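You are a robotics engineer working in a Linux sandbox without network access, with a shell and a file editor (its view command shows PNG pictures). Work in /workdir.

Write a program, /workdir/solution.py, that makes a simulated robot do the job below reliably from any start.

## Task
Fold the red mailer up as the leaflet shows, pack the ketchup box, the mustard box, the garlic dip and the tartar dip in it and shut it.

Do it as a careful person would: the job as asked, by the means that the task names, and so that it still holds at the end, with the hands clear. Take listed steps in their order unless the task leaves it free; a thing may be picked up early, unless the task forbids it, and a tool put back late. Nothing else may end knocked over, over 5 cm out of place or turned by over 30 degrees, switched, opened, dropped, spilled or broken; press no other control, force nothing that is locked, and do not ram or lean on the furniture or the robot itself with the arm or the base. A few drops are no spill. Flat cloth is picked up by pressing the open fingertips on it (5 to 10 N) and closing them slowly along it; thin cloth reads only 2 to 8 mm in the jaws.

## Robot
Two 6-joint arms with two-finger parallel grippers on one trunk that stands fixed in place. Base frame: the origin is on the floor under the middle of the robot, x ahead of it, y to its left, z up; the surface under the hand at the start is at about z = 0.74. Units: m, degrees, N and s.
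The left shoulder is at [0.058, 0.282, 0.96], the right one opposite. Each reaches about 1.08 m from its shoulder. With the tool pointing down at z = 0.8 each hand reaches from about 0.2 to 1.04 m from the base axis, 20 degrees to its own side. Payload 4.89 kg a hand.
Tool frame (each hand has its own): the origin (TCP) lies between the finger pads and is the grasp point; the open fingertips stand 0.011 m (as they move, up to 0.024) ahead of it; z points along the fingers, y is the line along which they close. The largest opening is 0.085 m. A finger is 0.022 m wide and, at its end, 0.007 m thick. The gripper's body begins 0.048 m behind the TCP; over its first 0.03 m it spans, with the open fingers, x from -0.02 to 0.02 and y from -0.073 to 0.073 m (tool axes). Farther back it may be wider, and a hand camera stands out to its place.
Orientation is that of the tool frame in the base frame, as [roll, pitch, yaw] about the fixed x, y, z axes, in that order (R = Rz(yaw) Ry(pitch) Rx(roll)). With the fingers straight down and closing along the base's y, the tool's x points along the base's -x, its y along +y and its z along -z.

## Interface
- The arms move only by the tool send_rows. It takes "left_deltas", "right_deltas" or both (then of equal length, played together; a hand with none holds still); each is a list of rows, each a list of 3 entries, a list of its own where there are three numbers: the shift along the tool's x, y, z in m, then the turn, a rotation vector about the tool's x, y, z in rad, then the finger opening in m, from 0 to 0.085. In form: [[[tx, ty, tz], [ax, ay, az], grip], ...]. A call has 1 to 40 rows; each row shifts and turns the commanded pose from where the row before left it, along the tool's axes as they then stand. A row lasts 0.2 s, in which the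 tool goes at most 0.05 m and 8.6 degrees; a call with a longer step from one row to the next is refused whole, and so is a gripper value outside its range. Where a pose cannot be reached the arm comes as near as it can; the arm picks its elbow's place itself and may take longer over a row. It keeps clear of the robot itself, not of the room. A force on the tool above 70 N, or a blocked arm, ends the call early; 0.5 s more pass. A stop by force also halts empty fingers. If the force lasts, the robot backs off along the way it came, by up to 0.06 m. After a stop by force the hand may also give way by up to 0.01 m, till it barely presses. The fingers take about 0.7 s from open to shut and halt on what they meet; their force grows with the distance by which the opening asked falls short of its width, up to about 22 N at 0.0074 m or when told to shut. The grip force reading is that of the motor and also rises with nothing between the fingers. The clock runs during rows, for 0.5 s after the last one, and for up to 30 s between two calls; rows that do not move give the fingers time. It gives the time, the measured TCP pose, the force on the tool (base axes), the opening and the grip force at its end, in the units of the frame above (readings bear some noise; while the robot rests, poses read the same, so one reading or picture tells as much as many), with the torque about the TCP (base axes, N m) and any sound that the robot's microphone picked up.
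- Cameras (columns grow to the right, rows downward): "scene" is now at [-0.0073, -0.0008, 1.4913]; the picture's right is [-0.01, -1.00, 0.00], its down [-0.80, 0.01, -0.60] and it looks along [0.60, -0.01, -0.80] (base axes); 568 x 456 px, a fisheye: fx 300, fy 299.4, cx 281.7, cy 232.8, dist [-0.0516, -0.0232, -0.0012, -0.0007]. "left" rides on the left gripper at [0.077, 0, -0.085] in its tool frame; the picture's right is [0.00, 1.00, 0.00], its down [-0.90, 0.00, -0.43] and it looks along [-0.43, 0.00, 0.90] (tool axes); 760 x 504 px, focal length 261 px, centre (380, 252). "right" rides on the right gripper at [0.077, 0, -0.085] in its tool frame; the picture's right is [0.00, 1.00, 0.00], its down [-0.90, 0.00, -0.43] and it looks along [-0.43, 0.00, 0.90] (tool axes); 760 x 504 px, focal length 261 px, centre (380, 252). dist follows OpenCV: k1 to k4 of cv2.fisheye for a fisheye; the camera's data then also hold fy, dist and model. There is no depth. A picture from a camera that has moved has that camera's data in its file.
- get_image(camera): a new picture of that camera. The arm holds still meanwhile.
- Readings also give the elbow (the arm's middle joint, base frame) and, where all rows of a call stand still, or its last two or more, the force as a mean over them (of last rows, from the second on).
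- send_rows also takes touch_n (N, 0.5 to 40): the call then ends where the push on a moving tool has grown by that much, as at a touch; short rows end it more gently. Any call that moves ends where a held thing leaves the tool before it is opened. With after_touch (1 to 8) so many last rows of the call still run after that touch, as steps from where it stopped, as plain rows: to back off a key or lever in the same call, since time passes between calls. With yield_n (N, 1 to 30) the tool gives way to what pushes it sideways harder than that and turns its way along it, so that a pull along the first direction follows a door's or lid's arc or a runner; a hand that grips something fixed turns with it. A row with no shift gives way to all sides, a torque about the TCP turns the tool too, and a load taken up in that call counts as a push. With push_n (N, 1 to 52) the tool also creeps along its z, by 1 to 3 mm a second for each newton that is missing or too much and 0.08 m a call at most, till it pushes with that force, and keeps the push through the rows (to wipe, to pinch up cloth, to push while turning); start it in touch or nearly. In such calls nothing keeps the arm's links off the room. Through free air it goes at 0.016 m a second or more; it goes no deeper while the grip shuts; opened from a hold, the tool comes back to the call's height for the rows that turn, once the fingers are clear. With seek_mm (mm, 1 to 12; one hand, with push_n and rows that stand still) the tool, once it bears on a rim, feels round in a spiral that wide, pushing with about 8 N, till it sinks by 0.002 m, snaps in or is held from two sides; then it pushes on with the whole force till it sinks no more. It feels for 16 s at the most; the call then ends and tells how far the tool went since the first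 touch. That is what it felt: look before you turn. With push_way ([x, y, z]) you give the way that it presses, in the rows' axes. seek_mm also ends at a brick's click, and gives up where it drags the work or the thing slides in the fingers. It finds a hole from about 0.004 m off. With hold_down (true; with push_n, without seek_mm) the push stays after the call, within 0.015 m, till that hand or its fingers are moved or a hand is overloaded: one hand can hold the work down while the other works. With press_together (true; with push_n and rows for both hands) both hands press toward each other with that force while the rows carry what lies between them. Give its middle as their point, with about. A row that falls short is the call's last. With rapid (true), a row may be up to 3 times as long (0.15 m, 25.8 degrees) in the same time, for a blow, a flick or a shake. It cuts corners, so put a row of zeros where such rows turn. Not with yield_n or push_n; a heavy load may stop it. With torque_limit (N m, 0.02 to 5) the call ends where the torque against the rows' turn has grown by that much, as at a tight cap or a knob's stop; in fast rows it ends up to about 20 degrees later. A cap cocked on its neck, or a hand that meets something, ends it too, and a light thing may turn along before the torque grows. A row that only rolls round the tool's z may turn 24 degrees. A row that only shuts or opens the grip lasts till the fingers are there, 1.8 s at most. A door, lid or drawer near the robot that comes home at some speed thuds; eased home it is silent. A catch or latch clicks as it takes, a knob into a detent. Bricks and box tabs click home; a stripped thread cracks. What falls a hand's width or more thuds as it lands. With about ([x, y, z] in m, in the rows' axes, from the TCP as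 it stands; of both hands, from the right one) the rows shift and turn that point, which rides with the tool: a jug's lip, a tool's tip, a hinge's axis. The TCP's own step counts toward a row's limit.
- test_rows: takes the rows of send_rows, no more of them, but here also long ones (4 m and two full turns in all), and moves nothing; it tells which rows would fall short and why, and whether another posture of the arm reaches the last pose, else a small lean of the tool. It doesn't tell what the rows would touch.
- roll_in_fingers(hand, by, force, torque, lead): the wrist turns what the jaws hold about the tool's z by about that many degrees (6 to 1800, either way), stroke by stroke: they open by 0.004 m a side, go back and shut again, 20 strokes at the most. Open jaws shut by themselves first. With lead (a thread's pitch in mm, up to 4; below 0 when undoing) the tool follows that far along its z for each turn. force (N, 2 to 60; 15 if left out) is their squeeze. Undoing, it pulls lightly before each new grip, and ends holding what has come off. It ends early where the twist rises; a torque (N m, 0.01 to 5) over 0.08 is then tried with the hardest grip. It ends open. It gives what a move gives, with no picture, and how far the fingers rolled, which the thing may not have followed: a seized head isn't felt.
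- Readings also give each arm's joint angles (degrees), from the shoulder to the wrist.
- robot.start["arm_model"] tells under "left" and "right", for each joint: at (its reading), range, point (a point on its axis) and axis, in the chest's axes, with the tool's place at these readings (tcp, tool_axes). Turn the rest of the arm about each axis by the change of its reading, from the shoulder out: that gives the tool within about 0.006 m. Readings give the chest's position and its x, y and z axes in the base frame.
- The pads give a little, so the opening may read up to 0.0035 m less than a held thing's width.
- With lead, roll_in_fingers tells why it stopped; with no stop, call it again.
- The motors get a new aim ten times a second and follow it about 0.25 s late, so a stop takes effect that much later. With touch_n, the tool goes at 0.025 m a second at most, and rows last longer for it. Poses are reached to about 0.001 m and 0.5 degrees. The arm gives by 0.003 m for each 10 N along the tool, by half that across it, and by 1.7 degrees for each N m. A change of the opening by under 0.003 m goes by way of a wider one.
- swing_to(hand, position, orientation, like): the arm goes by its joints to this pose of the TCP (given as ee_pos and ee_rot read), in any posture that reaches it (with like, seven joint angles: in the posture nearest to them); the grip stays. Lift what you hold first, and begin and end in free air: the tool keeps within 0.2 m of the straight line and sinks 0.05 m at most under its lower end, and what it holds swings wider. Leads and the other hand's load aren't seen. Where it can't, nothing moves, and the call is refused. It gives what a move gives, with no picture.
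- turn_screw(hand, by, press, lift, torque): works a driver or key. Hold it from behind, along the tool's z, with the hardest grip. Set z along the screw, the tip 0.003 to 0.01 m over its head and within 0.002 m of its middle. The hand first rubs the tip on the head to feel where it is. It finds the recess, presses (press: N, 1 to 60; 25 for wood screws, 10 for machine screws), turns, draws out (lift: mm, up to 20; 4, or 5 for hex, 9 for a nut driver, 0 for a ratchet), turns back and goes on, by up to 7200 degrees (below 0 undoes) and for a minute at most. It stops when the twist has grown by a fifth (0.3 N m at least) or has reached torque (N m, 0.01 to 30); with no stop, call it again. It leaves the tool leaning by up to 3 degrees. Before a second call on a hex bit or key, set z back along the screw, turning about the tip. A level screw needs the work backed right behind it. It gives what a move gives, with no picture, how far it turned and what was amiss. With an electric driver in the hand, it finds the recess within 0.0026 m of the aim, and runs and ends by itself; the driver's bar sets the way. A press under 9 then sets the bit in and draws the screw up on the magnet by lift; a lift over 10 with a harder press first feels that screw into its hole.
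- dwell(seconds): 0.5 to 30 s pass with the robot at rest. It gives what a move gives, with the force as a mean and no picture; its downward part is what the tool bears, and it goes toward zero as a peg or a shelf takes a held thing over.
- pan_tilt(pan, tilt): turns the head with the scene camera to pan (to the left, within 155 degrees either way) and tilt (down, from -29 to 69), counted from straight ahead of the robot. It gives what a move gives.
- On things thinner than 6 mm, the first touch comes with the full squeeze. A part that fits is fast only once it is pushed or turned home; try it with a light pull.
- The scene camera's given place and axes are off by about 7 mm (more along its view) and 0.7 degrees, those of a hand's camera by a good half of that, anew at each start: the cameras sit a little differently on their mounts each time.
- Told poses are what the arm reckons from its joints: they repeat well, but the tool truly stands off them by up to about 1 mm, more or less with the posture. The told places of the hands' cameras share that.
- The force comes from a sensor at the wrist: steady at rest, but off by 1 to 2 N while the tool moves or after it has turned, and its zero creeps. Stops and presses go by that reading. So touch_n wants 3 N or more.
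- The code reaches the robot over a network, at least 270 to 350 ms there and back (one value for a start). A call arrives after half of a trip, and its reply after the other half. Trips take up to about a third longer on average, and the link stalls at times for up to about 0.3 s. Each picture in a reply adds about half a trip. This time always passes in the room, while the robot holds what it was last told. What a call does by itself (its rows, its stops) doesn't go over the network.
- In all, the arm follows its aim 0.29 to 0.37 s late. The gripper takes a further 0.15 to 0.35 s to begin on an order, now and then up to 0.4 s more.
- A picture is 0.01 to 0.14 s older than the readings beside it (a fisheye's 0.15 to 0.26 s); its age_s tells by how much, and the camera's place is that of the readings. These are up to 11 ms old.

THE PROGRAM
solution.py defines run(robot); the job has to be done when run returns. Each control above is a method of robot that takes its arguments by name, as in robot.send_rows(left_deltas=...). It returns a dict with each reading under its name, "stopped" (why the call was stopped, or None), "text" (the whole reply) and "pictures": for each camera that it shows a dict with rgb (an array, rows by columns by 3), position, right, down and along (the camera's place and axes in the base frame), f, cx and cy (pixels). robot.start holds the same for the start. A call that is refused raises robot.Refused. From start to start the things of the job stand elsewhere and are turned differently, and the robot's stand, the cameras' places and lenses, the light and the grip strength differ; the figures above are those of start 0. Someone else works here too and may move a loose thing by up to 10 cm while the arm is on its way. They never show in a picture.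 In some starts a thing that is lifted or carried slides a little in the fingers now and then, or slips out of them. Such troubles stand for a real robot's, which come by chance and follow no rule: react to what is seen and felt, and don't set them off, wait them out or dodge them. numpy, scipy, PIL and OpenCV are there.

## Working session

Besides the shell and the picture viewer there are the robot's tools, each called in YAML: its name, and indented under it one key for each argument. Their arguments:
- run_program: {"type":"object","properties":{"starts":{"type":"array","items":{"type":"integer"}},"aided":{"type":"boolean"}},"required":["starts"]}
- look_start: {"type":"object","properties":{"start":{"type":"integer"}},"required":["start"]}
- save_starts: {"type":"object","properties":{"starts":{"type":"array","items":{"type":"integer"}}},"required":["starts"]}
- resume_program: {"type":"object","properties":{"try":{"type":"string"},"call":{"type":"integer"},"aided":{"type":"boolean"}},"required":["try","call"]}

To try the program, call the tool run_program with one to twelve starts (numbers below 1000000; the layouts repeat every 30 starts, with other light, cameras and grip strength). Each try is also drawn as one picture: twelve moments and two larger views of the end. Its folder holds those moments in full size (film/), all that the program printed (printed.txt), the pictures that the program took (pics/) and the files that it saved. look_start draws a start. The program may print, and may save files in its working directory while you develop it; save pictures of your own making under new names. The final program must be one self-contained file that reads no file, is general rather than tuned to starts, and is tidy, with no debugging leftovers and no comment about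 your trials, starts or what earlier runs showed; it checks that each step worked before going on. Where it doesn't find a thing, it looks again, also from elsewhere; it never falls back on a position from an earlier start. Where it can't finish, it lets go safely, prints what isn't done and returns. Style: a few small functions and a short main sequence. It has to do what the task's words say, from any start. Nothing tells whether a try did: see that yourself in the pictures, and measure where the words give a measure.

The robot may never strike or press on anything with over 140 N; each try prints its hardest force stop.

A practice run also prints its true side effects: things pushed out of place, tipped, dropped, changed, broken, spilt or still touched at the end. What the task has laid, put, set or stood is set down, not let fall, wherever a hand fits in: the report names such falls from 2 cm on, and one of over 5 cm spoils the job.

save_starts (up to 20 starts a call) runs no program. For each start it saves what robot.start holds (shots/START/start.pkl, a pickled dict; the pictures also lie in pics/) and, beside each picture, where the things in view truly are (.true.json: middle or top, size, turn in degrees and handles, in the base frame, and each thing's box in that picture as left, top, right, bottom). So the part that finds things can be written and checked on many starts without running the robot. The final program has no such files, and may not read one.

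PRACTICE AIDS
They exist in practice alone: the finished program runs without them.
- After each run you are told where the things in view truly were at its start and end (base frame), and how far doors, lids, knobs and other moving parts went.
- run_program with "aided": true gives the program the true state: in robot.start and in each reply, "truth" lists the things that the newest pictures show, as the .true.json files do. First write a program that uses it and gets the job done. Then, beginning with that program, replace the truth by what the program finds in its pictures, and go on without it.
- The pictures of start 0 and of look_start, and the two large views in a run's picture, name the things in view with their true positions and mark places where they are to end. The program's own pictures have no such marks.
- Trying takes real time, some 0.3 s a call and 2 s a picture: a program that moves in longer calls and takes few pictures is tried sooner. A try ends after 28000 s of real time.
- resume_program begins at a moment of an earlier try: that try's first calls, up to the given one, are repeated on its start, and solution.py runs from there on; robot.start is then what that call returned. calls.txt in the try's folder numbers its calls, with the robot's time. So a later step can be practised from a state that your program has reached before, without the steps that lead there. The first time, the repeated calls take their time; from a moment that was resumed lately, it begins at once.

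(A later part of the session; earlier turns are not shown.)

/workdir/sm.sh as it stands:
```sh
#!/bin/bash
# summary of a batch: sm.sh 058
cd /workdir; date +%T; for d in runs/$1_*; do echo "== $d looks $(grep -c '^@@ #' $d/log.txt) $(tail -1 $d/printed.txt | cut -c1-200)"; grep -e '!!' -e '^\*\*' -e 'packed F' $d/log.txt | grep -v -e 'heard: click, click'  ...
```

run_program:
  starts: [2,13,27,0,1,3,14,29]
  aided: true

```text
start 2: the program ran to its end; ended at 732 s after 361 calls; force stops 0; side effects: none; picture: runs/070_start2/film.png
truly, at the start (base frame, m): red mailer middle [0.381, 0.187, 0.741], turned -90.0 degrees; ketchup box middle [0.465, -0.179, 0.758], turned 32.0 degrees; red mailer inside top [0.385, 0.186, 0.743], turned -90.0 degrees; mustard box middle [0.502, -0.257, 0.758], turned 32.0 degrees; garlic dip middle [0.35, -0.249, 0.758], turned -58.0 degrees; tartar dip middle [0.394, -0.32, 0.758], turned -58.0 degrees; mailer leaflet middle [0.718, -0.28, 0.873], turned -87.0 degrees; red mailer lid middle [0.582, 0.186, 0.741], turned to 0.0 degrees (shut 90.0, open 0.0); red mailer tuck flap middle [0.678, 0.186, 0.741], turned to -0.0 degrees (shut 90.0, open 0.0); red mailer right lid wing middle [0.583, 0.063, 0.741], turned to 0.0 degrees (shut 90.0, open 0.0); red mailer back wall middle [0.482, 0.186, 0.741], turned to -0.0 degrees (shut 90.0, open 0.0); red mailer left lid wing middle [0.583, 0.309, 0.741], turned to 0.0 degrees (shut 90.0, open 0.0); red mailer right back ear middle [0.481, 0.051, 0.741], turned to 0.0 degrees (shut 90.0, open 0.0); red mailer left back ear middle [0.481, 0.321, 0.741], turned to 0.0 degrees (shut 90.0, open 0.0); sampler tray middle [0.431, -0.248, 0.748], turned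 -58.0 degrees; teal t-shirt middle [0.411, -0.619, 0.784], its own corners (two of the hem, then the upper outer ends) [[0.423, -0.688, 0.741], [0.419, -0.478, 0.749], [0.472, -0.565, 0.741], [0.462, -0.604, 0.741]], the middle of its top edge [0.484, -0.549, 0.741], 14% lying open
truly, at the end (base frame, m): red mailer middle [0.605, 0.221, 0.741], turned -91.0 degrees; red mailer left wall top middle [0.608, 0.327, 0.811], turned to 86.0 degrees (shut 90.0, open 0.0); red mailer right wall top middle [0.603, 0.116, 0.811], turned to 87.6 degrees (shut 90.0, open 0.0); red mailer left front ear middle [0.569, 0.328, 0.777], turned to 89.5 degrees (shut 90.0, open 0.0); red mailer right front ear middle [0.563, 0.117, 0.777], turned to 89.5 degrees (shut 90.0, open 0.0); red mailer left lid wing middle [0.615, 0.319, 0.784], turned to 89.1 degrees (shut 90.0, open 0.0); red mailer right lid wing middle [0.61, 0.124, 0.784], turned to 89.1 degrees (shut 90.0, open 0.0); red mailer left outer wall middle [0.608, 0.33, 0.776], turned to 89.6 degrees (shut 90.0, open 0.0); red mailer right outer wall middle [0.603, 0.113, 0.776], turned to 89.6 degrees (shut 90.0, open 0.0); red mailer left inner wall middle [0.608, 0.323, 0.777], turned to 93.4 degrees (shut 90.0, open 0.0); red mailer right inner wall middle [0.603, 0.12, 0.777], turned to 91.8 degrees (shut 90.0, open 0.0); red mailer lid middle [0.613, 0.221, 0.81], turned to 95.8 degrees (shut 90.0, open 0.0); red mailer tuck flap middle [0.545, 0.223, 0.778], turned to 82.9 degrees (shut 90.0, open 0.0); red mailer front wall middle [0.536, 0.223, 0.776], turned to 85.2 degrees (shut 90.0, open 0.0); red mailer back wall middle [0.675, 0.22, 0.776], turned to 84.7 degrees (shut 90.0, open 0.0); sampler tray middle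 [0.431, -0.248, 0.748], turned -58.0 degrees
truly, parts that move: red mailer lid turns from 90 (shut) to 0 (open) degrees: 0 at the start, -37.1 to 95.8 on the way, 95.8 at the end; red mailer tuck flap turns from 90 (shut) to 0 (open) degrees: -0 at the start, -0 to 103.6 on the way, 82.9 at the end; red mailer right lid wing turns from 90 (shut) to 0 (open) degrees: 0 at the start, 0 to 92 on the way, 89.1 at the end; red mailer back wall turns from 90 (shut) to 0 (open) degrees: -0 at the start, -0 to 149.6 on the way, 84.7 at the end; red mailer left lid wing turns from 90 (shut) to 0 (open) degrees: 0 at the start, 0 to 91.2 on the way, 89.1 at the end; red mailer right back ear turns from 90 (shut) to 0 (open) degrees: 0 at the start, -32.5 to 155.2 on the way, 89.5 at the end; red mailer left back ear turns from 90 (shut) to 0 (open) degrees: 0 at the start, -32.5 to 159.6 on the way, 89.5 at the end; red mailer left outer wall turns from 90 (shut) to 0 (open) degrees: 0 at the start, -0.1 to 90.2 on the way, 89.6 at the end
The mailer is folded, packed and shut.

start 13: the program ran to its end; ended at 548 s after 241 calls; force stops 0; side effects: sampler right side is still touched; sampler right inner is still touched; picture: runs/070_start13/film.png
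truly, at the start (base frame, m): red mailer middle [0.501, 0.198, 0.741], turned 53.0 degrees; ketchup box middle [0.344, -0.303, 0.758], turned 170.0 degrees; red mailer inside top [0.498, 0.2, 0.743], turned 53.0 degrees; mustard box middle [0.369, -0.221, 0.758], turned 170.0 degrees; garlic dip middle [0.477, -0.329, 0.758], turned 80.0 degrees; tartar dip middle [0.492, -0.246, 0.758], turned 80.0 degrees; mailer leaflet middle [0.727, -0.213, 0.873], turned -104.0 degrees; red mailer right front ear middle [0.662, 0.244, 0.741], turned to -0.0 degrees (shut 90.0, open 0.0); red mailer right outer wall middle [0.588, 0.311, 0.741], turned to 0.0 degrees (shut 90.0, open 0.0); red mailer right wall top middle [0.611, 0.341, 0.741], turned to 0.0 degrees (shut 90.0, open 0.0); red mailer front wall middle [0.581, 0.136, 0.741], turned to 0.0 degrees (shut 90.0, open 0.0); red mailer right inner wall middle [0.633, 0.371, 0.741], turned to 0.0 degrees (shut 90.0, open 0.0); sampler tray middle [0.415, -0.275, 0.748], turned 80.0 degrees; red mailer right back ear middle [0.504, 0.365, 0.741], turned to 0.0 degrees (shut 90.0, open 0.0); red mailer back wall middle [0.421, 0.259, 0.741], turned to -0.0 degrees (shut 90.0, open 0.0); teal t-shirt middle [0.411, -0.569, 0.784], its own corners (two of the hem, then the upper outer ends) [[0.423, -0.638, 0.741], [0.419, -0.428, 0.749], [0.472, -0.515, 0.741], [0.462, -0.554, 0.741]], the middle of its top edge [0.484, -0.499, 0.741], 14% lying open
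truly, at the end (base frame, m): red mailer middle [0.403, 0.045, 0.88], turned -41.0 degrees; ketchup box middle [0.344, -0.303, 0.758], turned 170.0 degrees; red mailer inside top [0.406, 0.048, 0.88], turned -41.0 degrees; mustard box middle [0.369, -0.221, 0.758], turned 170.0 degrees; garlic dip middle [0.477, -0.329, 0.758], turned 80.0 degrees; tartar dip middle [0.492, -0.246, 0.758], turned 80.0 degrees; red mailer right inner wall middle [0.416, 0.066, 1.065], turned to 79.6 degrees (shut 90.0, open 0.0); red mailer right wall top middle [0.427, 0.034, 1.058], turned to 3.3 degrees (shut 90.0, open 0.0); red mailer right outer wall middle [0.424, 0.032, 1.021], turned to 11.8 degrees (shut 90.0, open 0.0); red mailer right back ear middle [0.45, 0.075, 0.998], turned to 63.1 degrees (shut 90.0, open 0.0); red mailer right front ear middle [0.373, 0.047, 1.003], turned to 72.0 degrees (shut 90.0, open 0.0); red mailer right lid wing middle [0.468, 0.182, 1.015], turned to 0.1 degrees (shut 90.0, open 0.0); red mailer tuck flap middle [0.432, 0.286, 0.91], turned to 38.5 degrees (shut 90.0, open 0.0); red mailer back wall middle [0.456, 0.101, 0.88], turned to 86.2 degrees (shut 90.0, open 0.0); red mailer front wall middle [0.328, 0.052, 0.894], turned to 86.3 degrees (shut 90.0, open 0.0); red mailer lid middle [0.449, 0.198, 0.894], turned to -17.2 degrees (shut 90.0, open 0.0)
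truly, parts that move: red mailer right front ear turns from 90 (shut) to 0 (open) degrees: -0 at the start, -72.7 to 160.7 on the way, 72 at the end; red mailer right outer wall turns from 90 (shut) to 0 (open) degrees: 0 at the start, -7.8 to 90.4 on the way, 11.8 at the end; red mailer right wall top turns from 90 (shut) to 0 (open) degrees: 0 at the start, -4.3 to 20.6 on the way, 3.3 at the end; red mailer front wall turns from 90 (shut) to 0 (open) degrees: 0 at the start, 0 to 160.9 on the way, 86.3 at the end; red mailer right inner wall turns from 90 (shut) to 0 (open) degrees: 0 at the start, 0 to 130.9 on the way, 79.6 at the end; red mailer right back ear turns from 90 (shut) to 0 (open) degrees: 0 at the start, -25.6 to 154.2 on the way, 63.1 at the end; red mailer back wall turns from 90 (shut) to 0 (open) degrees: -0 at the start, -0 to 149.5 on the way, 86.2 at the end; red mailer right lid wing turns from 90 (shut) to 0 (open) degrees: 0 at the start, 0 to 0.2 on the way, 0.1 at the end
Not done: folding the mailer up, packing the sauces, shutting the mailer (the mailer cannot be made out).

start 27: the program ran to its end; ended at 750 s after 363 calls; force stops 0; side effects: none; picture: runs/070_start27/film.png
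truly, at the start (base frame, m): red mailer middle [0.41, 0.321, 0.741], turned -79.0 degrees; ketchup box middle [0.331, -0.276, 0.758], turned 180.0 degrees; red mailer inside top [0.414, 0.322, 0.743], turned -79.0 degrees; mustard box middle [0.341, -0.191, 0.758], turned 180.0 degrees; garlic dip middle [0.466, -0.278, 0.758], turned 90.0 degrees; tartar dip middle [0.466, -0.194, 0.758], turned 90.0 degrees; mailer leaflet middle [0.753, -0.146, 0.873], turned -73.0 degrees; red mailer right lid wing middle [0.631, 0.237, 0.741], turned to 0.0 degrees (shut 90.0, open 0.0); red mailer right back ear middle [0.533, 0.207, 0.741], turned to 0.0 degrees (shut 90.0, open 0.0); red mailer lid middle [0.607, 0.358, 0.741], turned to 0.0 degrees (shut 90.0, open 0.0); red mailer back wall middle [0.509, 0.339, 0.741], turned to -0.0 degrees (shut 90.0, open 0.0); red mailer right outer wall middle [0.436, 0.18, 0.741], turned to 0.0 degrees (shut 90.0, open 0.0); red mailer right wall top middle [0.443, 0.143, 0.741], turned to 0.0 degrees (shut 90.0, open 0.0); red mailer tuck flap middle [0.701, 0.375, 0.741], turned to -0.0 degrees (shut 90.0, open 0.0); red mailer right inner wall middle [0.45, 0.107, 0.741], turned to 0.0 degrees (shut 90.0, open 0.0); red mailer left lid wing middle [0.586, 0.479, 0.741], turned to 0.0 degrees (shut 90.0, open 0.0)
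truly, at the end (base frame, m): red mailer middle [0.601, 0.254, 0.741], turned -91.0 degrees; red mailer right wall top middle [0.6, 0.149, 0.811], turned to 88.2 degrees (shut 90.0, open 0.0); red mailer left wall top middle [0.602, 0.36, 0.811], turned to 86.9 degrees (shut 90.0, open 0.0); red mailer right front ear middle [0.56, 0.15, 0.777], turned to 89.5 degrees (shut 90.0, open 0.0); red mailer left front ear middle [0.563, 0.36, 0.777], turned to 89.5 degrees (shut 90.0, open 0.0); red mailer right lid wing middle [0.607, 0.157, 0.783], turned to 89.1 degrees (shut 90.0, open 0.0); red mailer right outer wall middle [0.6, 0.146, 0.776], turned to 89.6 degrees (shut 90.0, open 0.0); red mailer left lid wing middle [0.61, 0.352, 0.783], turned to 89.1 degrees (shut 90.0, open 0.0); red mailer right inner wall middle [0.6, 0.153, 0.777], turned to 91.2 degrees (shut 90.0, open 0.0); red mailer left outer wall middle [0.603, 0.363, 0.776], turned to 89.6 degrees (shut 90.0, open 0.0); red mailer left inner wall middle [0.602, 0.356, 0.777], turned to 92.5 degrees (shut 90.0, open 0.0); red mailer lid middle [0.609, 0.254, 0.809], turned to 96.6 degrees (shut 90.0, open 0.0); red mailer tuck flap middle [0.541, 0.255, 0.776], turned to 82.2 degrees (shut 90.0, open 0.0); red mailer front wall middle [0.531, 0.255, 0.776], turned to 84.7 degrees (shut 90.0, open 0.0); red mailer back wall middle [0.671, 0.254, 0.776], turned to 84.7 degrees (shut 90.0, open 0.0); mailer leaflet middle [0.753, -0.146, 0.873], turned -73.0 degrees
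truly, parts that move: red mailer right lid wing turns from 90 (shut) to 0 (open) degrees: 0 at the start, 0 to 91.8 on the way, 89.1 at the end; red mailer right back ear turns from 90 (shut) to 0 (open) degrees: 0 at the start, -26.7 to 155.1 on the way, 89.5 at the end; red mailer lid turns from 90 (shut) to 0 (open) degrees: 0 at the start, -36.7 to 96.6 on the way, 96.6 at the end; red mailer back wall turns from 90 (shut) to 0 (open) degrees: -0 at the start, -0 to 149.7 on the way, 84.7 at the end; red mailer right outer wall turns from 90 (shut) to 0 (open) degrees: 0 at the start, 0 to 90.9 on the way, 89.6 at the end; red mailer right wall top turns from 90 (shut) to 0 (open) degrees: 0 at the start, -3.2 to 89.5 on the way, 88.2 at the end; red mailer tuck flap turns from 90 (shut) to 0 (open) degrees: -0 at the start, -0 to 105.2 on the way, 82.2 at the end; red mailer right inner wall turns from 90 (shut) to 0 (open) degrees: 0 at the start, 0 to 110.5 on the way, 91.2 at the end
The mailer is folded, packed and shut.

start 0: the program ran to its end; ended at 727 s after 359 calls; force stops 0; side effects: none; picture: runs/070_start0/film.png
truly, at the start (base frame, m): red mailer middle [0.433, 0.233, 0.741], turned -66.0 degrees; ketchup box middle [0.551, -0.333, 0.758], turned -118.0 degrees; red mailer inside top [0.436, 0.235, 0.743], turned -66.0 degrees; mustard box middle [0.481, -0.285, 0.758], turned -118.0 degrees; garlic dip middle [0.616, -0.214, 0.758], turned 152.0 degrees; tartar dip middle [0.541, -0.175, 0.758], turned 152.0 degrees; red mailer tuck flap middle [0.704, 0.351, 0.741], turned to -0.0 degrees (shut 90.0, open 0.0); red mailer lid middle [0.616, 0.313, 0.741], turned to 0.0 degrees (shut 90.0, open 0.0);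 red mailer right lid wing middle [0.666, 0.201, 0.741], turned to 0.0 degrees (shut 90.0, open 0.0); red mailer back wall middle [0.525, 0.273, 0.741], turned to -0.0 degrees (shut 90.0, open 0.0); red mailer right back ear middle [0.578, 0.149, 0.741], turned to 0.0 degrees (shut 90.0, open 0.0); red mailer left lid wing middle [0.568, 0.426, 0.741], turned to 0.0 degrees (shut 90.0, open 0.0); red mailer left back ear middle [0.47, 0.397, 0.741], turned to 0.0 degrees (shut 90.0, open 0.0); sampler tray middle [0.546, -0.257, 0.748], turned 152.0 degrees; red mailer right outer wall middle [0.49, 0.102, 0.741], turned to 0.0 degrees (shut 90.0, open 0.0); red mailer right wall top middle [0.505, 0.067, 0.741], turned to 0.0 degrees (shut 90.0, open 0.0)
truly, at the end (base frame, m): red mailer middle [0.611, 0.226, 0.741], turned -94.0 degrees; red mailer right wall top middle [0.604, 0.121, 0.811], turned to 87.8 degrees (shut 90.0, open 0.0); red mailer left wall top middle [0.618, 0.331, 0.811], turned to 84.1 degrees (shut 90.0, open 0.0); red mailer left front ear middle [0.579, 0.334, 0.777], turned to 89.5 degrees (shut 90.0, open 0.0); red mailer right front ear middle [0.565, 0.124, 0.777], turned to 89.5 degrees (shut 90.0, open 0.0); red mailer right lid wing middle [0.612, 0.128, 0.783], turned to 89.1 degrees (shut 90.0, open 0.0); red mailer left lid wing middle [0.625, 0.323, 0.783], turned to 89.1 degrees (shut 90.0, open 0.0); red mailer right outer wall middle [0.604, 0.118, 0.776], turned to 89.6 degrees (shut 90.0, open 0.0); red mailer left outer wall middle [0.618, 0.334, 0.776], turned to 89.6 degrees (shut 90.0, open 0.0); red mailer left inner wall middle [0.618, 0.327, 0.777], turned to 95.3 degrees (shut 90.0, open 0.0); red mailer right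 inner wall middle [0.604, 0.125, 0.777], turned to 91.6 degrees (shut 90.0, open 0.0); red mailer lid middle [0.619, 0.226, 0.809], turned to 96.6 degrees (shut 90.0, open 0.0); red mailer tuck flap middle [0.551, 0.23, 0.777], turned to 82.2 degrees (shut 90.0, open 0.0); red mailer front wall middle [0.542, 0.231, 0.776], turned to 84.6 degrees (shut 90.0, open 0.0); red mailer back wall middle [0.681, 0.221, 0.776], turned to 84.6 degrees (shut 90.0, open 0.0); mailer leaflet middle [0.818, -0.097, 0.873], turned -88.0 degrees
truly, parts that move: red mailer tuck flap turns from 90 (shut) to 0 (open) degrees: -0 at the start, -0 to 97 on the way, 82.2 at the end; red mailer lid turns from 90 (shut) to 0 (open) degrees: 0 at the start, -58.4 to 96.6 on the way, 96.6 at the end; red mailer right lid wing turns from 90 (shut) to 0 (open) degrees: 0 at the start, -0.6 to 91.7 on the way, 89.1 at the end; red mailer back wall turns from 90 (shut) to 0 (open) degrees: -0 at the start, -0 to 158.2 on the way, 84.6 at the end; red mailer right back ear turns from 90 (shut) to 0 (open) degrees: 0 at the start, -64.5 to 158.3 on the way, 89.5 at the end; red mailer left lid wing turns from 90 (shut) to 0 (open) degrees: 0 at the start, 0 to 92.9 on the way, 89.1 at the end; red mailer left back ear turns from 90 (shut) to 0 (open) degrees: 0 at the start, -64.5 to 164.4 on the way, 89.6 at the end; red mailer right outer wall turns from 90 (shut) to 0 (open) degrees: 0 at the start, -0.1 to 90.4 on the way, 89.6 at the end
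The mailer is folded, packed and shut.

start 1: the program ran to its end; ended at 747 s after 362 calls; force stops 0; side effects: none; picture: runs/070_start1/film.png
truly, at the start (base frame, m): red mailer middle [0.41, 0.349, 0.741], turned -108.0 degrees; ketchup box middle [0.442, -0.162, 0.758], turned -165.0 degrees; red mailer inside top [0.414, 0.348, 0.743], turned -108.0 degrees; mustard box middle [0.43, -0.077, 0.758], turned -165.0 degrees; garlic dip middle [0.573, -0.13, 0.758], turned 105.0 degrees; tartar dip middle [0.552, -0.049, 0.758], turned 105.0 degrees; mailer leaflet middle [0.775, -0.1, 0.873], turned -88.0 degrees; red mailer left lid wing middle [0.64, 0.406, 0.741], turned to 0.0 degrees (shut 90.0, open 0.0); red mailer lid middle [0.601, 0.289, 0.741], turned to 0.0 degrees (shut 90.0, open 0.0); red mailer tuck flap middle [0.693, 0.26, 0.741], turned to -0.0 degrees (shut 90.0, open 0.0); red mailer left back ear middle [0.546, 0.448, 0.741], turned to 0.0 degrees (shut 90.0, open 0.0); red mailer back wall middle [0.507, 0.319, 0.741], turned to -0.0 degrees (shut 90.0, open 0.0); sampler tray middle [0.495, -0.107, 0.748], turned 105.0 degrees; red mailer right lid wing middle [0.565, 0.171, 0.741], turned to 0.0 degrees (shut 90.0, open 0.0); red mailer left outer wall middle [0.454, 0.486, 0.741], turned to 0.0 degrees (shut 90.0, open 0.0); red mailer left wall top middle [0.465, 0.522, 0.741], turned to 0.0 degrees (shut 90.0, open 0.0)
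truly, at the end (base frame, m): red mailer middle [0.609, 0.304, 0.741], turned -92.0 degrees; red mailer right wall top middle [0.606, 0.198, 0.811], turned to 86.9 degrees (shut 90.0, open 0.0); red mailer left wall top middle [0.613, 0.409, 0.811], turned to 85.4 degrees (shut 90.0, open 0.0); red mailer right front ear middle [0.567, 0.2, 0.777], turned to 89.5 degrees (shut 90.0, open 0.0); red mailer left front ear middle [0.573, 0.41, 0.777], turned to 89.5 degrees (shut 90.0, open 0.0); red mailer right lid wing middle [0.614, 0.206, 0.784], turned to 89.1 degrees (shut 90.0, open 0.0); red mailer left lid wing middle [0.62, 0.401, 0.784], turned to 89.1 degrees (shut 90.0, open 0.0); red mailer right outer wall middle [0.606, 0.195, 0.776], turned to 89.6 degrees (shut 90.0, open 0.0); red mailer left outer wall middle [0.613, 0.412, 0.776], turned to 89.6 degrees (shut 90.0, open 0.0); red mailer right inner wall middle [0.606, 0.202, 0.777], turned to 92.5 degrees (shut 90.0, open 0.0); red mailer left inner wall middle [0.612, 0.405, 0.777], turned to 94.0 degrees (shut 90.0, open 0.0); red mailer lid middle [0.617, 0.303, 0.81], turned to 95.9 degrees (shut 90.0, open 0.0); red mailer tuck flap middle [0.549, 0.305, 0.778], turned to 82.7 degrees (shut 90.0, open 0.0); red mailer front wall middle [0.54, 0.306, 0.776], turned to 84.6 degrees (shut 90.0, open 0.0); red mailer back wall middle [0.679, 0.302, 0.776], turned to 84.6 degrees (shut 90.0, open 0.0); sampler tray middle [0.495, -0.107, 0.748], turned 105.0 degrees
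truly, parts that move: red mailer left lid wing turns from 90 (shut) to 0 (open) degrees: 0 at the start, -0.2 to 91.6 on the way, 89.1 at the end; red mailer lid turns from 90 (shut) to 0 (open) degrees: 0 at the start, -37.8 to 95.9 on the way, 95.9 at the end; red mailer tuck flap turns from 90 (shut) to 0 (open) degrees: -0 at the start, -0 to 100.8 on the way, 82.7 at the end; red mailer left back ear turns from 90 (shut) to 0 (open) degrees: 0 at the start, -32.1 to 162.3 on the way, 89.6 at the end; red mailer back wall turns from 90 (shut) to 0 (open) degrees: -0 at the start, -0 to 149.4 on the way, 84.6 at the end; red mailer right lid wing turns from 90 (shut) to 0 (open) degrees: 0 at the start, -0.2 to 92.8 on the way, 89.1 at the end; red mailer left outer wall turns from 90 (shut) to 0 (open) degrees: 0 at the start, -0.1 to 90 on the way, 89.6 at the end; red mailer left wall top turns from 90 (shut) to 0 (open) degrees: 0 at the start, -2.6 to 86 on the way, 85.4 at the end
The mailer is folded, packed and shut.

start 3: the program ran to its end; ended at 778 s after 358 calls; force stops 0; side effects: none; picture: runs/070_start3/film.png
truly, at the start (base frame, m): red mailer middle [0.518, 0.065, 0.741], turned -40.0 degrees; ketchup box middle [0.488, -0.286, 0.758], turned 152.0 degrees; red mailer inside top [0.521, 0.068, 0.743], turned -40.0 degrees; mustard box middle [0.536, -0.215, 0.758], turned 152.0 degrees; garlic dip middle [0.606, -0.35, 0.758], turned 62.0 degrees; tartar dip middle [0.645, -0.276, 0.758], turned 62.0 degrees; red mailer back wall middle [0.583, 0.143, 0.741], turned to -0.0 degrees (shut 90.0, open 0.0); red mailer right outer wall middle [0.628, -0.027, 0.741], turned to 0.0 degrees (shut 90.0, open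 0.0); red mailer right back ear middle [0.686, 0.055, 0.741], turned to 0.0 degrees (shut 90.0, open 0.0); red mailer front wall middle [0.454, -0.013, 0.741], turned to 0.0 degrees (shut 90.0, open 0.0); red mailer left back ear middle [0.478, 0.228, 0.741], turned to 0.0 degrees (shut 90.0, open 0.0); red mailer left outer wall middle [0.408, 0.156, 0.741], turned to 0.0 degrees (shut 90.0, open 0.0); red mailer lid middle [0.646, 0.219, 0.741], turned to 0.0 degrees (shut 90.0, open 0.0); teal t-shirt middle [0.512, -0.619, 0.784], its own corners (two of the hem, then the upper outer ends) [[0.523, -0.688, 0.741], [0.519, -0.478, 0.749], [0.573, -0.565, 0.741], [0.562, -0.604, 0.741]], the middle of its top edge [0.584, -0.549, 0.741], 14% lying open; sampler tray middle [0.564, -0.28, 0.748], turned 62.0 degrees; red mailer right wall top middle [0.658, -0.051, 0.741], turned to 0.0 degrees (shut 90.0, open 0.0)
truly, at the end (base frame, m): red mailer middle [0.608, 0.222, 0.741], turned -92.0 degrees; red mailer left wall top middle [0.613, 0.327, 0.811], turned to 86.3 degrees (shut 90.0, open 0.0); red mailer right wall top middle [0.604, 0.117, 0.811], turned to 87.9 degrees (shut 90.0, open 0.0); red mailer right front ear middle [0.565, 0.119, 0.777], turned to 89.5 degrees (shut 90.0, open 0.0); red mailer left front ear middle [0.573, 0.329, 0.777], turned to 89.5 degrees (shut 90.0, open 0.0); red mailer left lid wing middle [0.619, 0.319, 0.784], turned to 89.1 degrees (shut 90.0, open 0.0); red mailer right lid wing middle [0.611, 0.124, 0.784], turned to 89.1 degrees (shut 90.0, open 0.0); red mailer right outer wall middle [0.604, 0.114, 0.776], turned to 89.6 degrees (shut 90.0, open 0.0); red mailer left outer wall middle [0.613, 0.33, 0.776],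 turned to 89.6 degrees (shut 90.0, open 0.0); red mailer left inner wall middle [0.612, 0.323, 0.777], turned to 93.1 degrees (shut 90.0, open 0.0); red mailer right inner wall middle [0.604, 0.121, 0.777], turned to 91.5 degrees (shut 90.0, open 0.0); red mailer lid middle [0.616, 0.222, 0.81], turned to 95.6 degrees (shut 90.0, open 0.0); red mailer tuck flap middle [0.548, 0.224, 0.779], turned to 83.1 degrees (shut 90.0, open 0.0); red mailer front wall middle [0.539, 0.225, 0.776], turned to 85.1 degrees (shut 90.0, open 0.0); red mailer back wall middle [0.678, 0.219, 0.776], turned to 84.7 degrees (shut 90.0, open 0.0); sampler tray middle [0.564, -0.28, 0.748], turned 62.0 degrees
truly, parts that move: red mailer back wall turns from 90 (shut) to 0 (open) degrees: -0 at the start, -0 to 149.8 on the way, 84.7 at the end; red mailer right outer wall turns from 90 (shut) to 0 (open) degrees: 0 at the start, -0.1 to 90.4 on the way, 89.6 at the end; red mailer right back ear turns from 90 (shut) to 0 (open) degrees: 0 at the start, -33.7 to 155 on the way, 89.6 at the end; red mailer front wall turns from 90 (shut) to 0 (open) degrees: 0 at the start, 0 to 160.9 on the way, 85.1 at the end; red mailer left back ear turns from 90 (shut) to 0 (open) degrees: 0 at the start, -33.7 to 160.7 on the way, 89.6 at the end; red mailer left outer wall turns from 90 (shut) to 0 (open) degrees: 0 at the start, -0.1 to 90.1 on the way, 89.6 at the end; red mailer lid turns from 90 (shut) to 0 (open) degrees: 0 at the start, -36.3 to 95.6 on the way, 95.6 at the end; red mailer right wall top turns from 90 (shut) to 0 (open) degrees: 0 at the start, -2.5 to 89.2 on the way, 87.9 at the end
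The mailer is folded, packed and shut.

start 14: the program ran to its end; ended at 744 s after 361 calls; force stops 0; side effects: none; picture: runs/070_start14/film.png
truly, at the start (base frame, m): red mailer middle [0.514, 0.229, 0.741], turned -112.0 degrees; ketchup box middle [0.689, -0.248, 0.758], turned -68.0 degrees; red mailer inside top [0.518, 0.228, 0.743], turned -112.0 degrees; mustard box middle [0.607, -0.271, 0.758], turned -68.0 degrees; garlic dip middle [0.641, -0.122, 0.758], turned -158.0 degrees; tartar dip middle [0.563, -0.154, 0.758], turned -158.0 degrees; red mailer left back ear middle [0.657, 0.318, 0.741], turned to 0.0 degrees (shut 90.0, open 0.0); red mailer left lid wing middle [0.747, 0.269, 0.741], turned to 0.0 degrees (shut 90.0, open 0.0); red mailer back wall middle [0.608, 0.192, 0.741], turned to -0.0 degrees (shut 90.0, open 0.0); red mailer lid middle [0.7, 0.155, 0.741], turned to 0.0 degrees (shut 90.0, open 0.0); red mailer left outer wall middle [0.568, 0.362, 0.741], turned to 0.0 degrees (shut 90.0, open 0.0); red mailer left wall top middle [0.582, 0.397, 0.741], turned to 0.0 degrees (shut 90.0, open 0.0); sampler tray middle [0.628, -0.203, 0.748], turned -158.0 degrees; red mailer tuck flap middle [0.789, 0.119, 0.741], turned to -0.0 degrees (shut 90.0, open 0.0); red mailer left inner wall middle [0.595, 0.432, 0.741], turned to 0.0 degrees (shut 90.0, open 0.0); red mailer right lid wing middle [0.656, 0.04, 0.741], turned to 0.0 degrees (shut 90.0, open 0.0)
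truly, at the end (base frame, m): red mailer middle [0.607, 0.245, 0.741], turned -92.0 degrees; red mailer left wall top middle [0.611, 0.35, 0.811], turned to 83.8 degrees (shut 90.0, open 0.0); red mailer right wall top middle [0.603, 0.14, 0.811], turned to 87.7 degrees (shut 90.0, open 0.0); red mailer left front ear middle [0.572, 0.352, 0.777], turned to 89.5 degrees (shut 90.0, open 0.0); red mailer right front ear middle [0.564, 0.142, 0.777], turned to 89.5 degrees (shut 90.0, open 0.0); red mailer right lid wing middle [0.611, 0.148, 0.783], turned to 89.1 degrees (shut 90.0, open 0.0); red mailer left lid wing middle [0.618, 0.342, 0.783], turned to 89.1 degrees (shut 90.0, open 0.0); red mailer right outer wall middle [0.603, 0.137, 0.776], turned to 89.6 degrees (shut 90.0, open 0.0); red mailer left outer wall middle [0.611, 0.354, 0.776], turned to 89.6 degrees (shut 90.0, open 0.0); red mailer left inner wall middle [0.611, 0.347, 0.777], turned to 95.6 degrees (shut 90.0, open 0.0); red mailer right inner wall middle [0.603, 0.144, 0.777], turned to 91.7 degrees (shut 90.0, open 0.0); red mailer lid middle [0.615, 0.245, 0.809], turned to 96.6 degrees (shut 90.0, open 0.0); red mailer tuck flap middle [0.547, 0.248, 0.776], turned to 82.2 degrees (shut 90.0, open 0.0); red mailer front wall middle [0.538, 0.248, 0.776], turned to 84.8 degrees (shut 90.0, open 0.0); red mailer back wall middle [0.677, 0.243, 0.776], turned to 84.7 degrees (shut 90.0, open 0.0); sampler tray middle [0.628, -0.203, 0.748], turned -158.0 degrees
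truly, parts that move: red mailer left back ear turns from 90 (shut) to 0 (open) degrees: 0 at the start, -32 to 159.6 on the way, 89.6 at the end; red mailer left lid wing turns from 90 (shut) to 0 (open) degrees: 0 at the start, -0.2 to 91.5 on the way, 89.1 at the end; red mailer back wall turns from 90 (shut) to 0 (open) degrees: -0 at the start, -0 to 149.4 on the way, 84.7 at the end; red mailer lid turns from 90 (shut) to 0 (open) degrees: 0 at the start, -36.7 to 96.6 on the way, 96.6 at the end; red mailer left outer wall turns from 90 (shut) to 0 (open) degrees: 0 at the start, -0.1 to 90 on the way, 89.6 at the end; red mailer left wall top turns from 90 (shut) to 0 (open) degrees: 0 at the start, -2.5 to 84.6 on the way, 83.8 at the end; red mailer tuck flap turns from 90 (shut) to 0 (open) degrees: -0 at the start, -0 to 98 on the way, 82.2 at the end; red mailer left inner wall turns from 90 (shut) to 0 (open) degrees: 0 at the start, 0 to 112.2 on the way, 95.6 at the end
The mailer is folded, packed and shut.

start 29: the program ran to its end; ended at 809 s after 368 calls; force stops 0; side effects: none; picture: runs/070_start29/film.png
truly, at the start (base frame, m): red mailer middle [0.638, 0.273, 0.741], turned -57.0 degrees; ketchup box middle [0.486, -0.206, 0.758], turned -177.0 degrees; red mailer inside top [0.641, 0.275, 0.743], turned -57.0 degrees; mustard box middle [0.491, -0.121, 0.758], turned -177.0 degrees; garlic dip middle [0.621, -0.2, 0.758], turned 93.0 degrees; tartar dip middle [0.616, -0.116, 0.758], turned 93.0 degrees; red mailer front wall middle [0.553, 0.218, 0.741], turned to 0.0 degrees (shut 90.0, open 0.0); red mailer right front ear middle [0.627, 0.105, 0.741], turned to -0.0 degrees (shut 90.0, open 0.0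); red mailer right outer wall middle [0.715, 0.152, 0.741], turned to 0.0 degrees (shut 90.0, open 0.0); red mailer left front ear middle [0.481, 0.332, 0.741], turned to -0.0 degrees (shut 90.0, open 0.0); red mailer back wall middle [0.723, 0.327, 0.741], turned to -0.0 degrees (shut 90.0, open 0.0); red mailer right wall top middle [0.735, 0.121, 0.741], turned to 0.0 degrees (shut 90.0, open 0.0); sampler tray middle [0.548, -0.162, 0.748], turned 93.0 degrees; red mailer left outer wall middle [0.56, 0.393, 0.741], turned to 0.0 degrees (shut 90.0, open 0.0); teal t-shirt middle [0.561, -0.519, 0.784], its own corners (two of the hem, then the upper outer ends) [[0.573, -0.588, 0.741], [0.569, -0.378, 0.749], [0.623, -0.465, 0.741], [0.612, -0.504, 0.741]], the middle of its top edge [0.634, -0.449, 0.741], 14% lying open; mailer leaflet middle [0.869, -0.147, 0.873], turned -95.0 degrees
truly, at the end (base frame, m): red mailer middle [0.606, 0.289, 0.741], turned -91.0 degrees; red mailer right wall top middle [0.603, 0.184, 0.811], turned to 86.7 degrees (shut 90.0, open 0.0); red mailer left wall top middle [0.608, 0.394, 0.811], turned to 83.5 degrees (shut 90.0, open 0.0); red mailer right front ear middle [0.564, 0.185, 0.777], turned to 89.5 degrees (shut 90.0, open 0.0); red mailer left front ear middle [0.569, 0.395, 0.777], turned to 89.5 degrees (shut 90.0, open 0.0); red mailer right lid wing middle [0.611, 0.192, 0.784], turned to 89.1 degrees (shut 90.0, open 0.0); red mailer left lid wing middle [0.615, 0.386, 0.784], turned to 89.1 degrees (shut 90.0, open 0.0); red mailer right outer wall middle [0.603, 0.181, 0.776], turned to 89.6 degrees (shut 90.0, open 0.0); red mailer left outer wall middle [0.608, 0.398, 0.776], turned to 89.6 degrees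 (shut 90.0, open 0.0); red mailer right inner wall middle [0.603, 0.188, 0.777], turned to 92.7 degrees (shut 90.0, open 0.0); red mailer left inner wall middle [0.608, 0.391, 0.777], turned to 95.8 degrees (shut 90.0, open 0.0); red mailer lid middle [0.614, 0.289, 0.81], turned to 95.8 degrees (shut 90.0, open 0.0); red mailer tuck flap middle [0.546, 0.291, 0.778], turned to 82.8 degrees (shut 90.0, open 0.0); red mailer front wall middle [0.536, 0.291, 0.776], turned to 84.6 degrees (shut 90.0, open 0.0); red mailer back wall middle [0.676, 0.288, 0.776], turned to 84.6 degrees (shut 90.0, open 0.0); sampler tray middle [0.548, -0.162, 0.748], turned 93.0 degrees
truly, parts that move: red mailer front wall turns from 90 (shut) to 0 (open) degrees: 0 at the start, 0 to 161 on the way, 84.6 at the end; red mailer right front ear turns from 90 (shut) to 0 (open) degrees: -0 at the start, -74 to 159.1 on the way, 89.5 at the end; red mailer right outer wall turns from 90 (shut) to 0 (open) degrees: 0 at the start, 0 to 90.4 on the way, 89.6 at the end; red mailer left front ear turns from 90 (shut) to 0 (open) degrees: -0 at the start, -76.1 to 163.6 on the way, 89.5 at the end; red mailer back wall turns from 90 (shut) to 0 (open) degrees: -0 at the start, -0 to 149.5 on the way, 84.6 at the end; red mailer right wall top turns from 90 (shut) to 0 (open) degrees: 0 at the start, -3 to 87.7 on the way, 86.7 at the end; red mailer left outer wall turns from 90 (shut) to 0 (open) degrees: 0 at the start, -0.1 to 90.3 on the way, 89.6 at the end; red mailer left wall top turns from 90 (shut) to 0 (open) degrees: 0 at the start, -2.5 to 85.6 on the way, 83.5 at the end
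The mailer is folded, packed and shut.
```

```bash
cd /workdir && ./sm.sh 070
```

```text
03:54:36
== runs/070_start0 looks 23 The mailer is folded, packed and shut.
== runs/070_start1 looks 23 The mailer is folded, packed and shut.
== runs/070_start13 looks 15 Not done: folding the mailer up, packing the sauces, shutting the mailer (the mailer cannot be made out).
** #239 look FAILED the mailer cannot be made out
== runs/070_start14 looks 23 The mailer is folded, packed and shut.
== runs/070_start2 looks 23 The mailer is folded, packed and shut.
== runs/070_start27 looks 23 The mailer is folded, packed and shut.
== runs/070_start29 looks 23 The mailer is folded, packed and shut.
== runs/070_start3 looks 23 The mailer is folded, packed and shut.
```

```bash
cd /workdir; cp -r src src_070; tail -42 runs/070_start13/log.txt | cut -c1-230; echo; awk '/raise_outer/{n++} n>4' runs/070_start2/log.txt | grep -A22 -m1 '^@@' | cut -c1-200
```

```text
#195 452s let_go |l[1,51,115] w0 F[0,-1,3] |r[-1,-265,118] w0 F[-3,3,-2] 
#196 456s look |l[-27,171,200] w0 F[1,0,0] |r[-29,-170,200] w0 F[0,0,0] 
@@ #198 real870 [453.1,221.8,2.3] FW93 BW85 L-16 TF38 LFE85 LBE85 LOW90 LWT81 LIW99 RFE84 RBE82 RIW43 ag0.79 err[-0.9,-0.2,-0.7] FW+9 LFE-5 LBE-5 LWT-5 LIW+6 RBE+3
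#199 462s hold |l[1,51,19] w0 F[1,-1,4] 
   confirm ag0.62 [3.3,1.6,-1.1]
#201 465s hold |l[2,51,4]z4.0 w0 F[-5,-4,35] 
#202 466s hold |l[2,51,4]z4.0 w0 F[-7,-4,41] 
#203 470s raise_outer (l[-6,-4,40]) |r[-1,-184,49] w3 F[-3,0,0] RIW=78 ROW=4 RWT=8
#204 472s raise_outer (l[-7,-4,41]) |r[-1,-122,118] w3 F[1,-2,1] RIW=14 RWT=-3
#205 474s raise_outer (l[-7,-4,41]) |r[-1,-121,117] w20 F[-1,-1,0] RIW=42 RWT=2
#206 476s raise_outer (l[-6,-3,40]) |r[-1,-200,150] w65 F[0,0,0] 
#207 478s let_go |l[1,51,115] w0 F[0,0,3] 
#208 481s look |l[-28,171,200] w0 F[1,0,0] |r[-29,-170,201] w65 F[0,0,0] ROW=36
@@ #210 real914 [453.5,222.2,2.2] FW93 BW85 L-16 TF38 LFE85 LBE84 LOW89 LWT81 LIW99 RFE84 RBE83 ROW37 RIW42 ag0.82 err[-0.5,0.2,0.2] FW+8 LFE-4 LBE-5 LWT-5 LIW+6 RBE+3
#211 487s hold |l[1,51,20] w0 F[1,0,3] 
   confirm ag0.73 [0.1,0.0,-0.1]
#213 490s hold |l[1,52,4]z4.2 w0 F[-6,-1,35] 
#214 492s hold |l[1,52,4]z4.1 w0 F[-6,-2,38] 
#215 495s roll_side (l[-6,-1,38]) |r[-1,-113,87] w0 F[0,-1,0] RBE=88 RFE=88 RIW=46 ROW=83
#216 498s roll_side (l[-5,-1,38]) |r[-1,-94,76] w0 F[-3,-1,22] RBE=90 RFE=90 RIW=94 ROW=90 RWT=21
#217 500s roll_side (l[-7,-1,39]) |r[-1,-204,109] w0 F[0,1,-1] RIW=48 ROW=46 RWT=7
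#218 504s roll_side (l[-6,-1,38]) |r[-1,-91,78] w60 F[0,0,-2] RIW=59 ROW=87 RWT=9
#219 508s roll_side (l[-6,-1,37]) |r[-2,-85,36] w66 F[-1,-1,0] RBE=88 RFE=88 RIW=102 ROW=82 RWT=11
#220 511s roll_side |l[1,171,132] w0 F[0,0,3] M=[455,227,743,2,0] RIW=122 ROW=80 RWT=-4
#221 515s roll_side |r[2,-101,35] w65 F[1,6,16] M=[455,210,742,-2,0] RWT=-2
#222 516s roll_side |r[2,-102,35] w65 F[0,6,16] BW=86
#223 518s roll_side |r[2,-102,35] w65 F[0,-1,0] 
#224 519s roll_side |r[2,-101,34] w65 F[-5,-1,39] ROW=82
#225 520s roll_side |r[2,-101,33] w65 F[-2,-2,46] 
#226 522s roll_side |r[2,-101,32] w66 F[-3,-4,50] RFE=90 RIW=124
#227 523s roll_side |r[2,-101,30] w66 F[-3,-1,51] RBE=90
#228 524s roll_side |r[2,-101,28] w66 F[-4,-2,53] RIW=126 ROW=84
#229 525s roll_side |r[2,-102,27] w66 F[-3,-4,55] RIW=128
#230 526s roll_side |r[2,-102,27] w66 F[-5,-5,59] 
#231 528s roll_side |r[2,-103,26] w66 F[-2,-1,15] M=[455,209,747,-2,3] RIW=131 ROW=86 RWT=-4
#232 530s roll_side |r[1,-104,28] w71 F[-1,0,2] M=[455,214,741,-3,0] RBE=88 RFE=88 RIW=111 ROW=74 RWT=6
#233 533s roll_side |r[4,-104,118] w70 F[0,0,0] M=[459,207,787,-3,24] RBE=84 RFE=86 RIW=114 ROW=48 RWT=4
#234 536s look |l[-29,172,200] w0 F[1,1,0] |r[-30,-170,203] w70 F[0,-1,-1] M=[387,111,843,20,54] RBE=80 RFE=81 ROW=22
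#237 541s look |l[-30,151,290] w0 F[1,1,0] |r[-30,-150,292] w70 F[0,0,-1] M=[375,74,909,66,83] RBE=61 RFE=72 RIW=112 ROW=-6
** #239 look FAILED the mailer cannot be made out
#240 546s recover |l[-30,152,290] w0 F[1,0,0] M=[375,71,909,70,84] ROW=-8
#241 547s recover |r[-31,-150,296] w83 F[-1,0,0] M=[403,45,880,49,79] RBE=63 RIW=80 ROW=12

@@ #188 real780 [456.8,221.3,1.9] FW93 BW85 L-17 TF38 LFE85 LBE89 LOW89 LWT81 LIW99 RFE84 RBE83 ROW36 RIW42 ag0.90 err[-1.2,-0.7,-0.1] FW+8 LFE-4 LWT-4 LIW+5 RBE+4 RIW+3
#189 406s hold |l[2,51,19] w0 F[-3,-2,1] 
   confirm ag0.86 [0.2,-0.4,0.0]
#191 408s hold |l[2,51,5]z4.6 w0 F[-11,-3,37] 
#192 409s hold |l[2,51,5]z4.6 w0 F[-11,-3,37] 
#193 413s roll_side (l[-10,-3,37]) |r[-1,-115,85] w0 F[0,-2,-1] RBE=88 RFE=88 RIW=45 ROW=82
#194 416s roll_side (l[-9,-3,36]) |r[0,-96,73] w0 F[-4,-1,19] RIW=47 ROW=85 RWT=75
#195 418s roll_side (l[-10,-3,36]) |r[-1,-207,107] w0 F[-1,1,0] RIW=39 ROW=45 RWT=38
#196 422s roll_side (l[-10,-3,37]) |r[-1,-93,75] w60 F[0,-2,-1] ROW=84
#197 425s roll_side (l[-10,-3,37]) |r[0,-87,31] w50 F[0,0,2] RIW=69 ROW=87 RWT=69
#198 428s roll_side |l[1,171,133] w0 F[-3,-3,1] 
#199 432s roll_side |r[5,-106,19] w10 F[-1,2,3] RBE=90 RFE=90 RIW=110 ROW=90
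#200 434s roll_side |r[5,-106,19] w9 F[-1,1,2] 
#201 436s roll_side |r[5,-106,19] w9 F[-1,1,2] 
#202 437s roll_side |r[5,-105,12] w9 F[-2,-1,14] RWT=71
#203 438s roll_side |r[5,-106,11] w10 F[-3,-3,20] RIW=102 RWT=78
#204 440s roll_side |r[5,-105,10] w10 F[-4,-4,25] !!heard: click, click RIW=100 RWT=80
#205 441s roll_side |r[5,-106,11] w10 F[-1,1,2] 
#206 443s roll_side |r[4,-106,13] w40 F[-1,1,2] 
#207 445s roll_side |r[5,-106,114] w40 F[-1,2,3] 
#208 448s look |l[-28,172,200] w0 F[0,0,0] |r[-30,-172,199] w40 F[-1,0,0] 
@@ #210 real857 [456.9,219.9,2.5] FW91 BW85 L-17 TF38 LFE85 LBE89 LOW89 LWT81 LIW99 RFE85 RBE84 ROW89 RWT81 RIW99 ag0.92 err[-1.1,-0.1,-0.5] FW+6 LFE-4 LWT-4 LIW+5 RFE-5 RBE-6
#211 454s hold |l[1,114,86] w0 F[1,3,1] 
```

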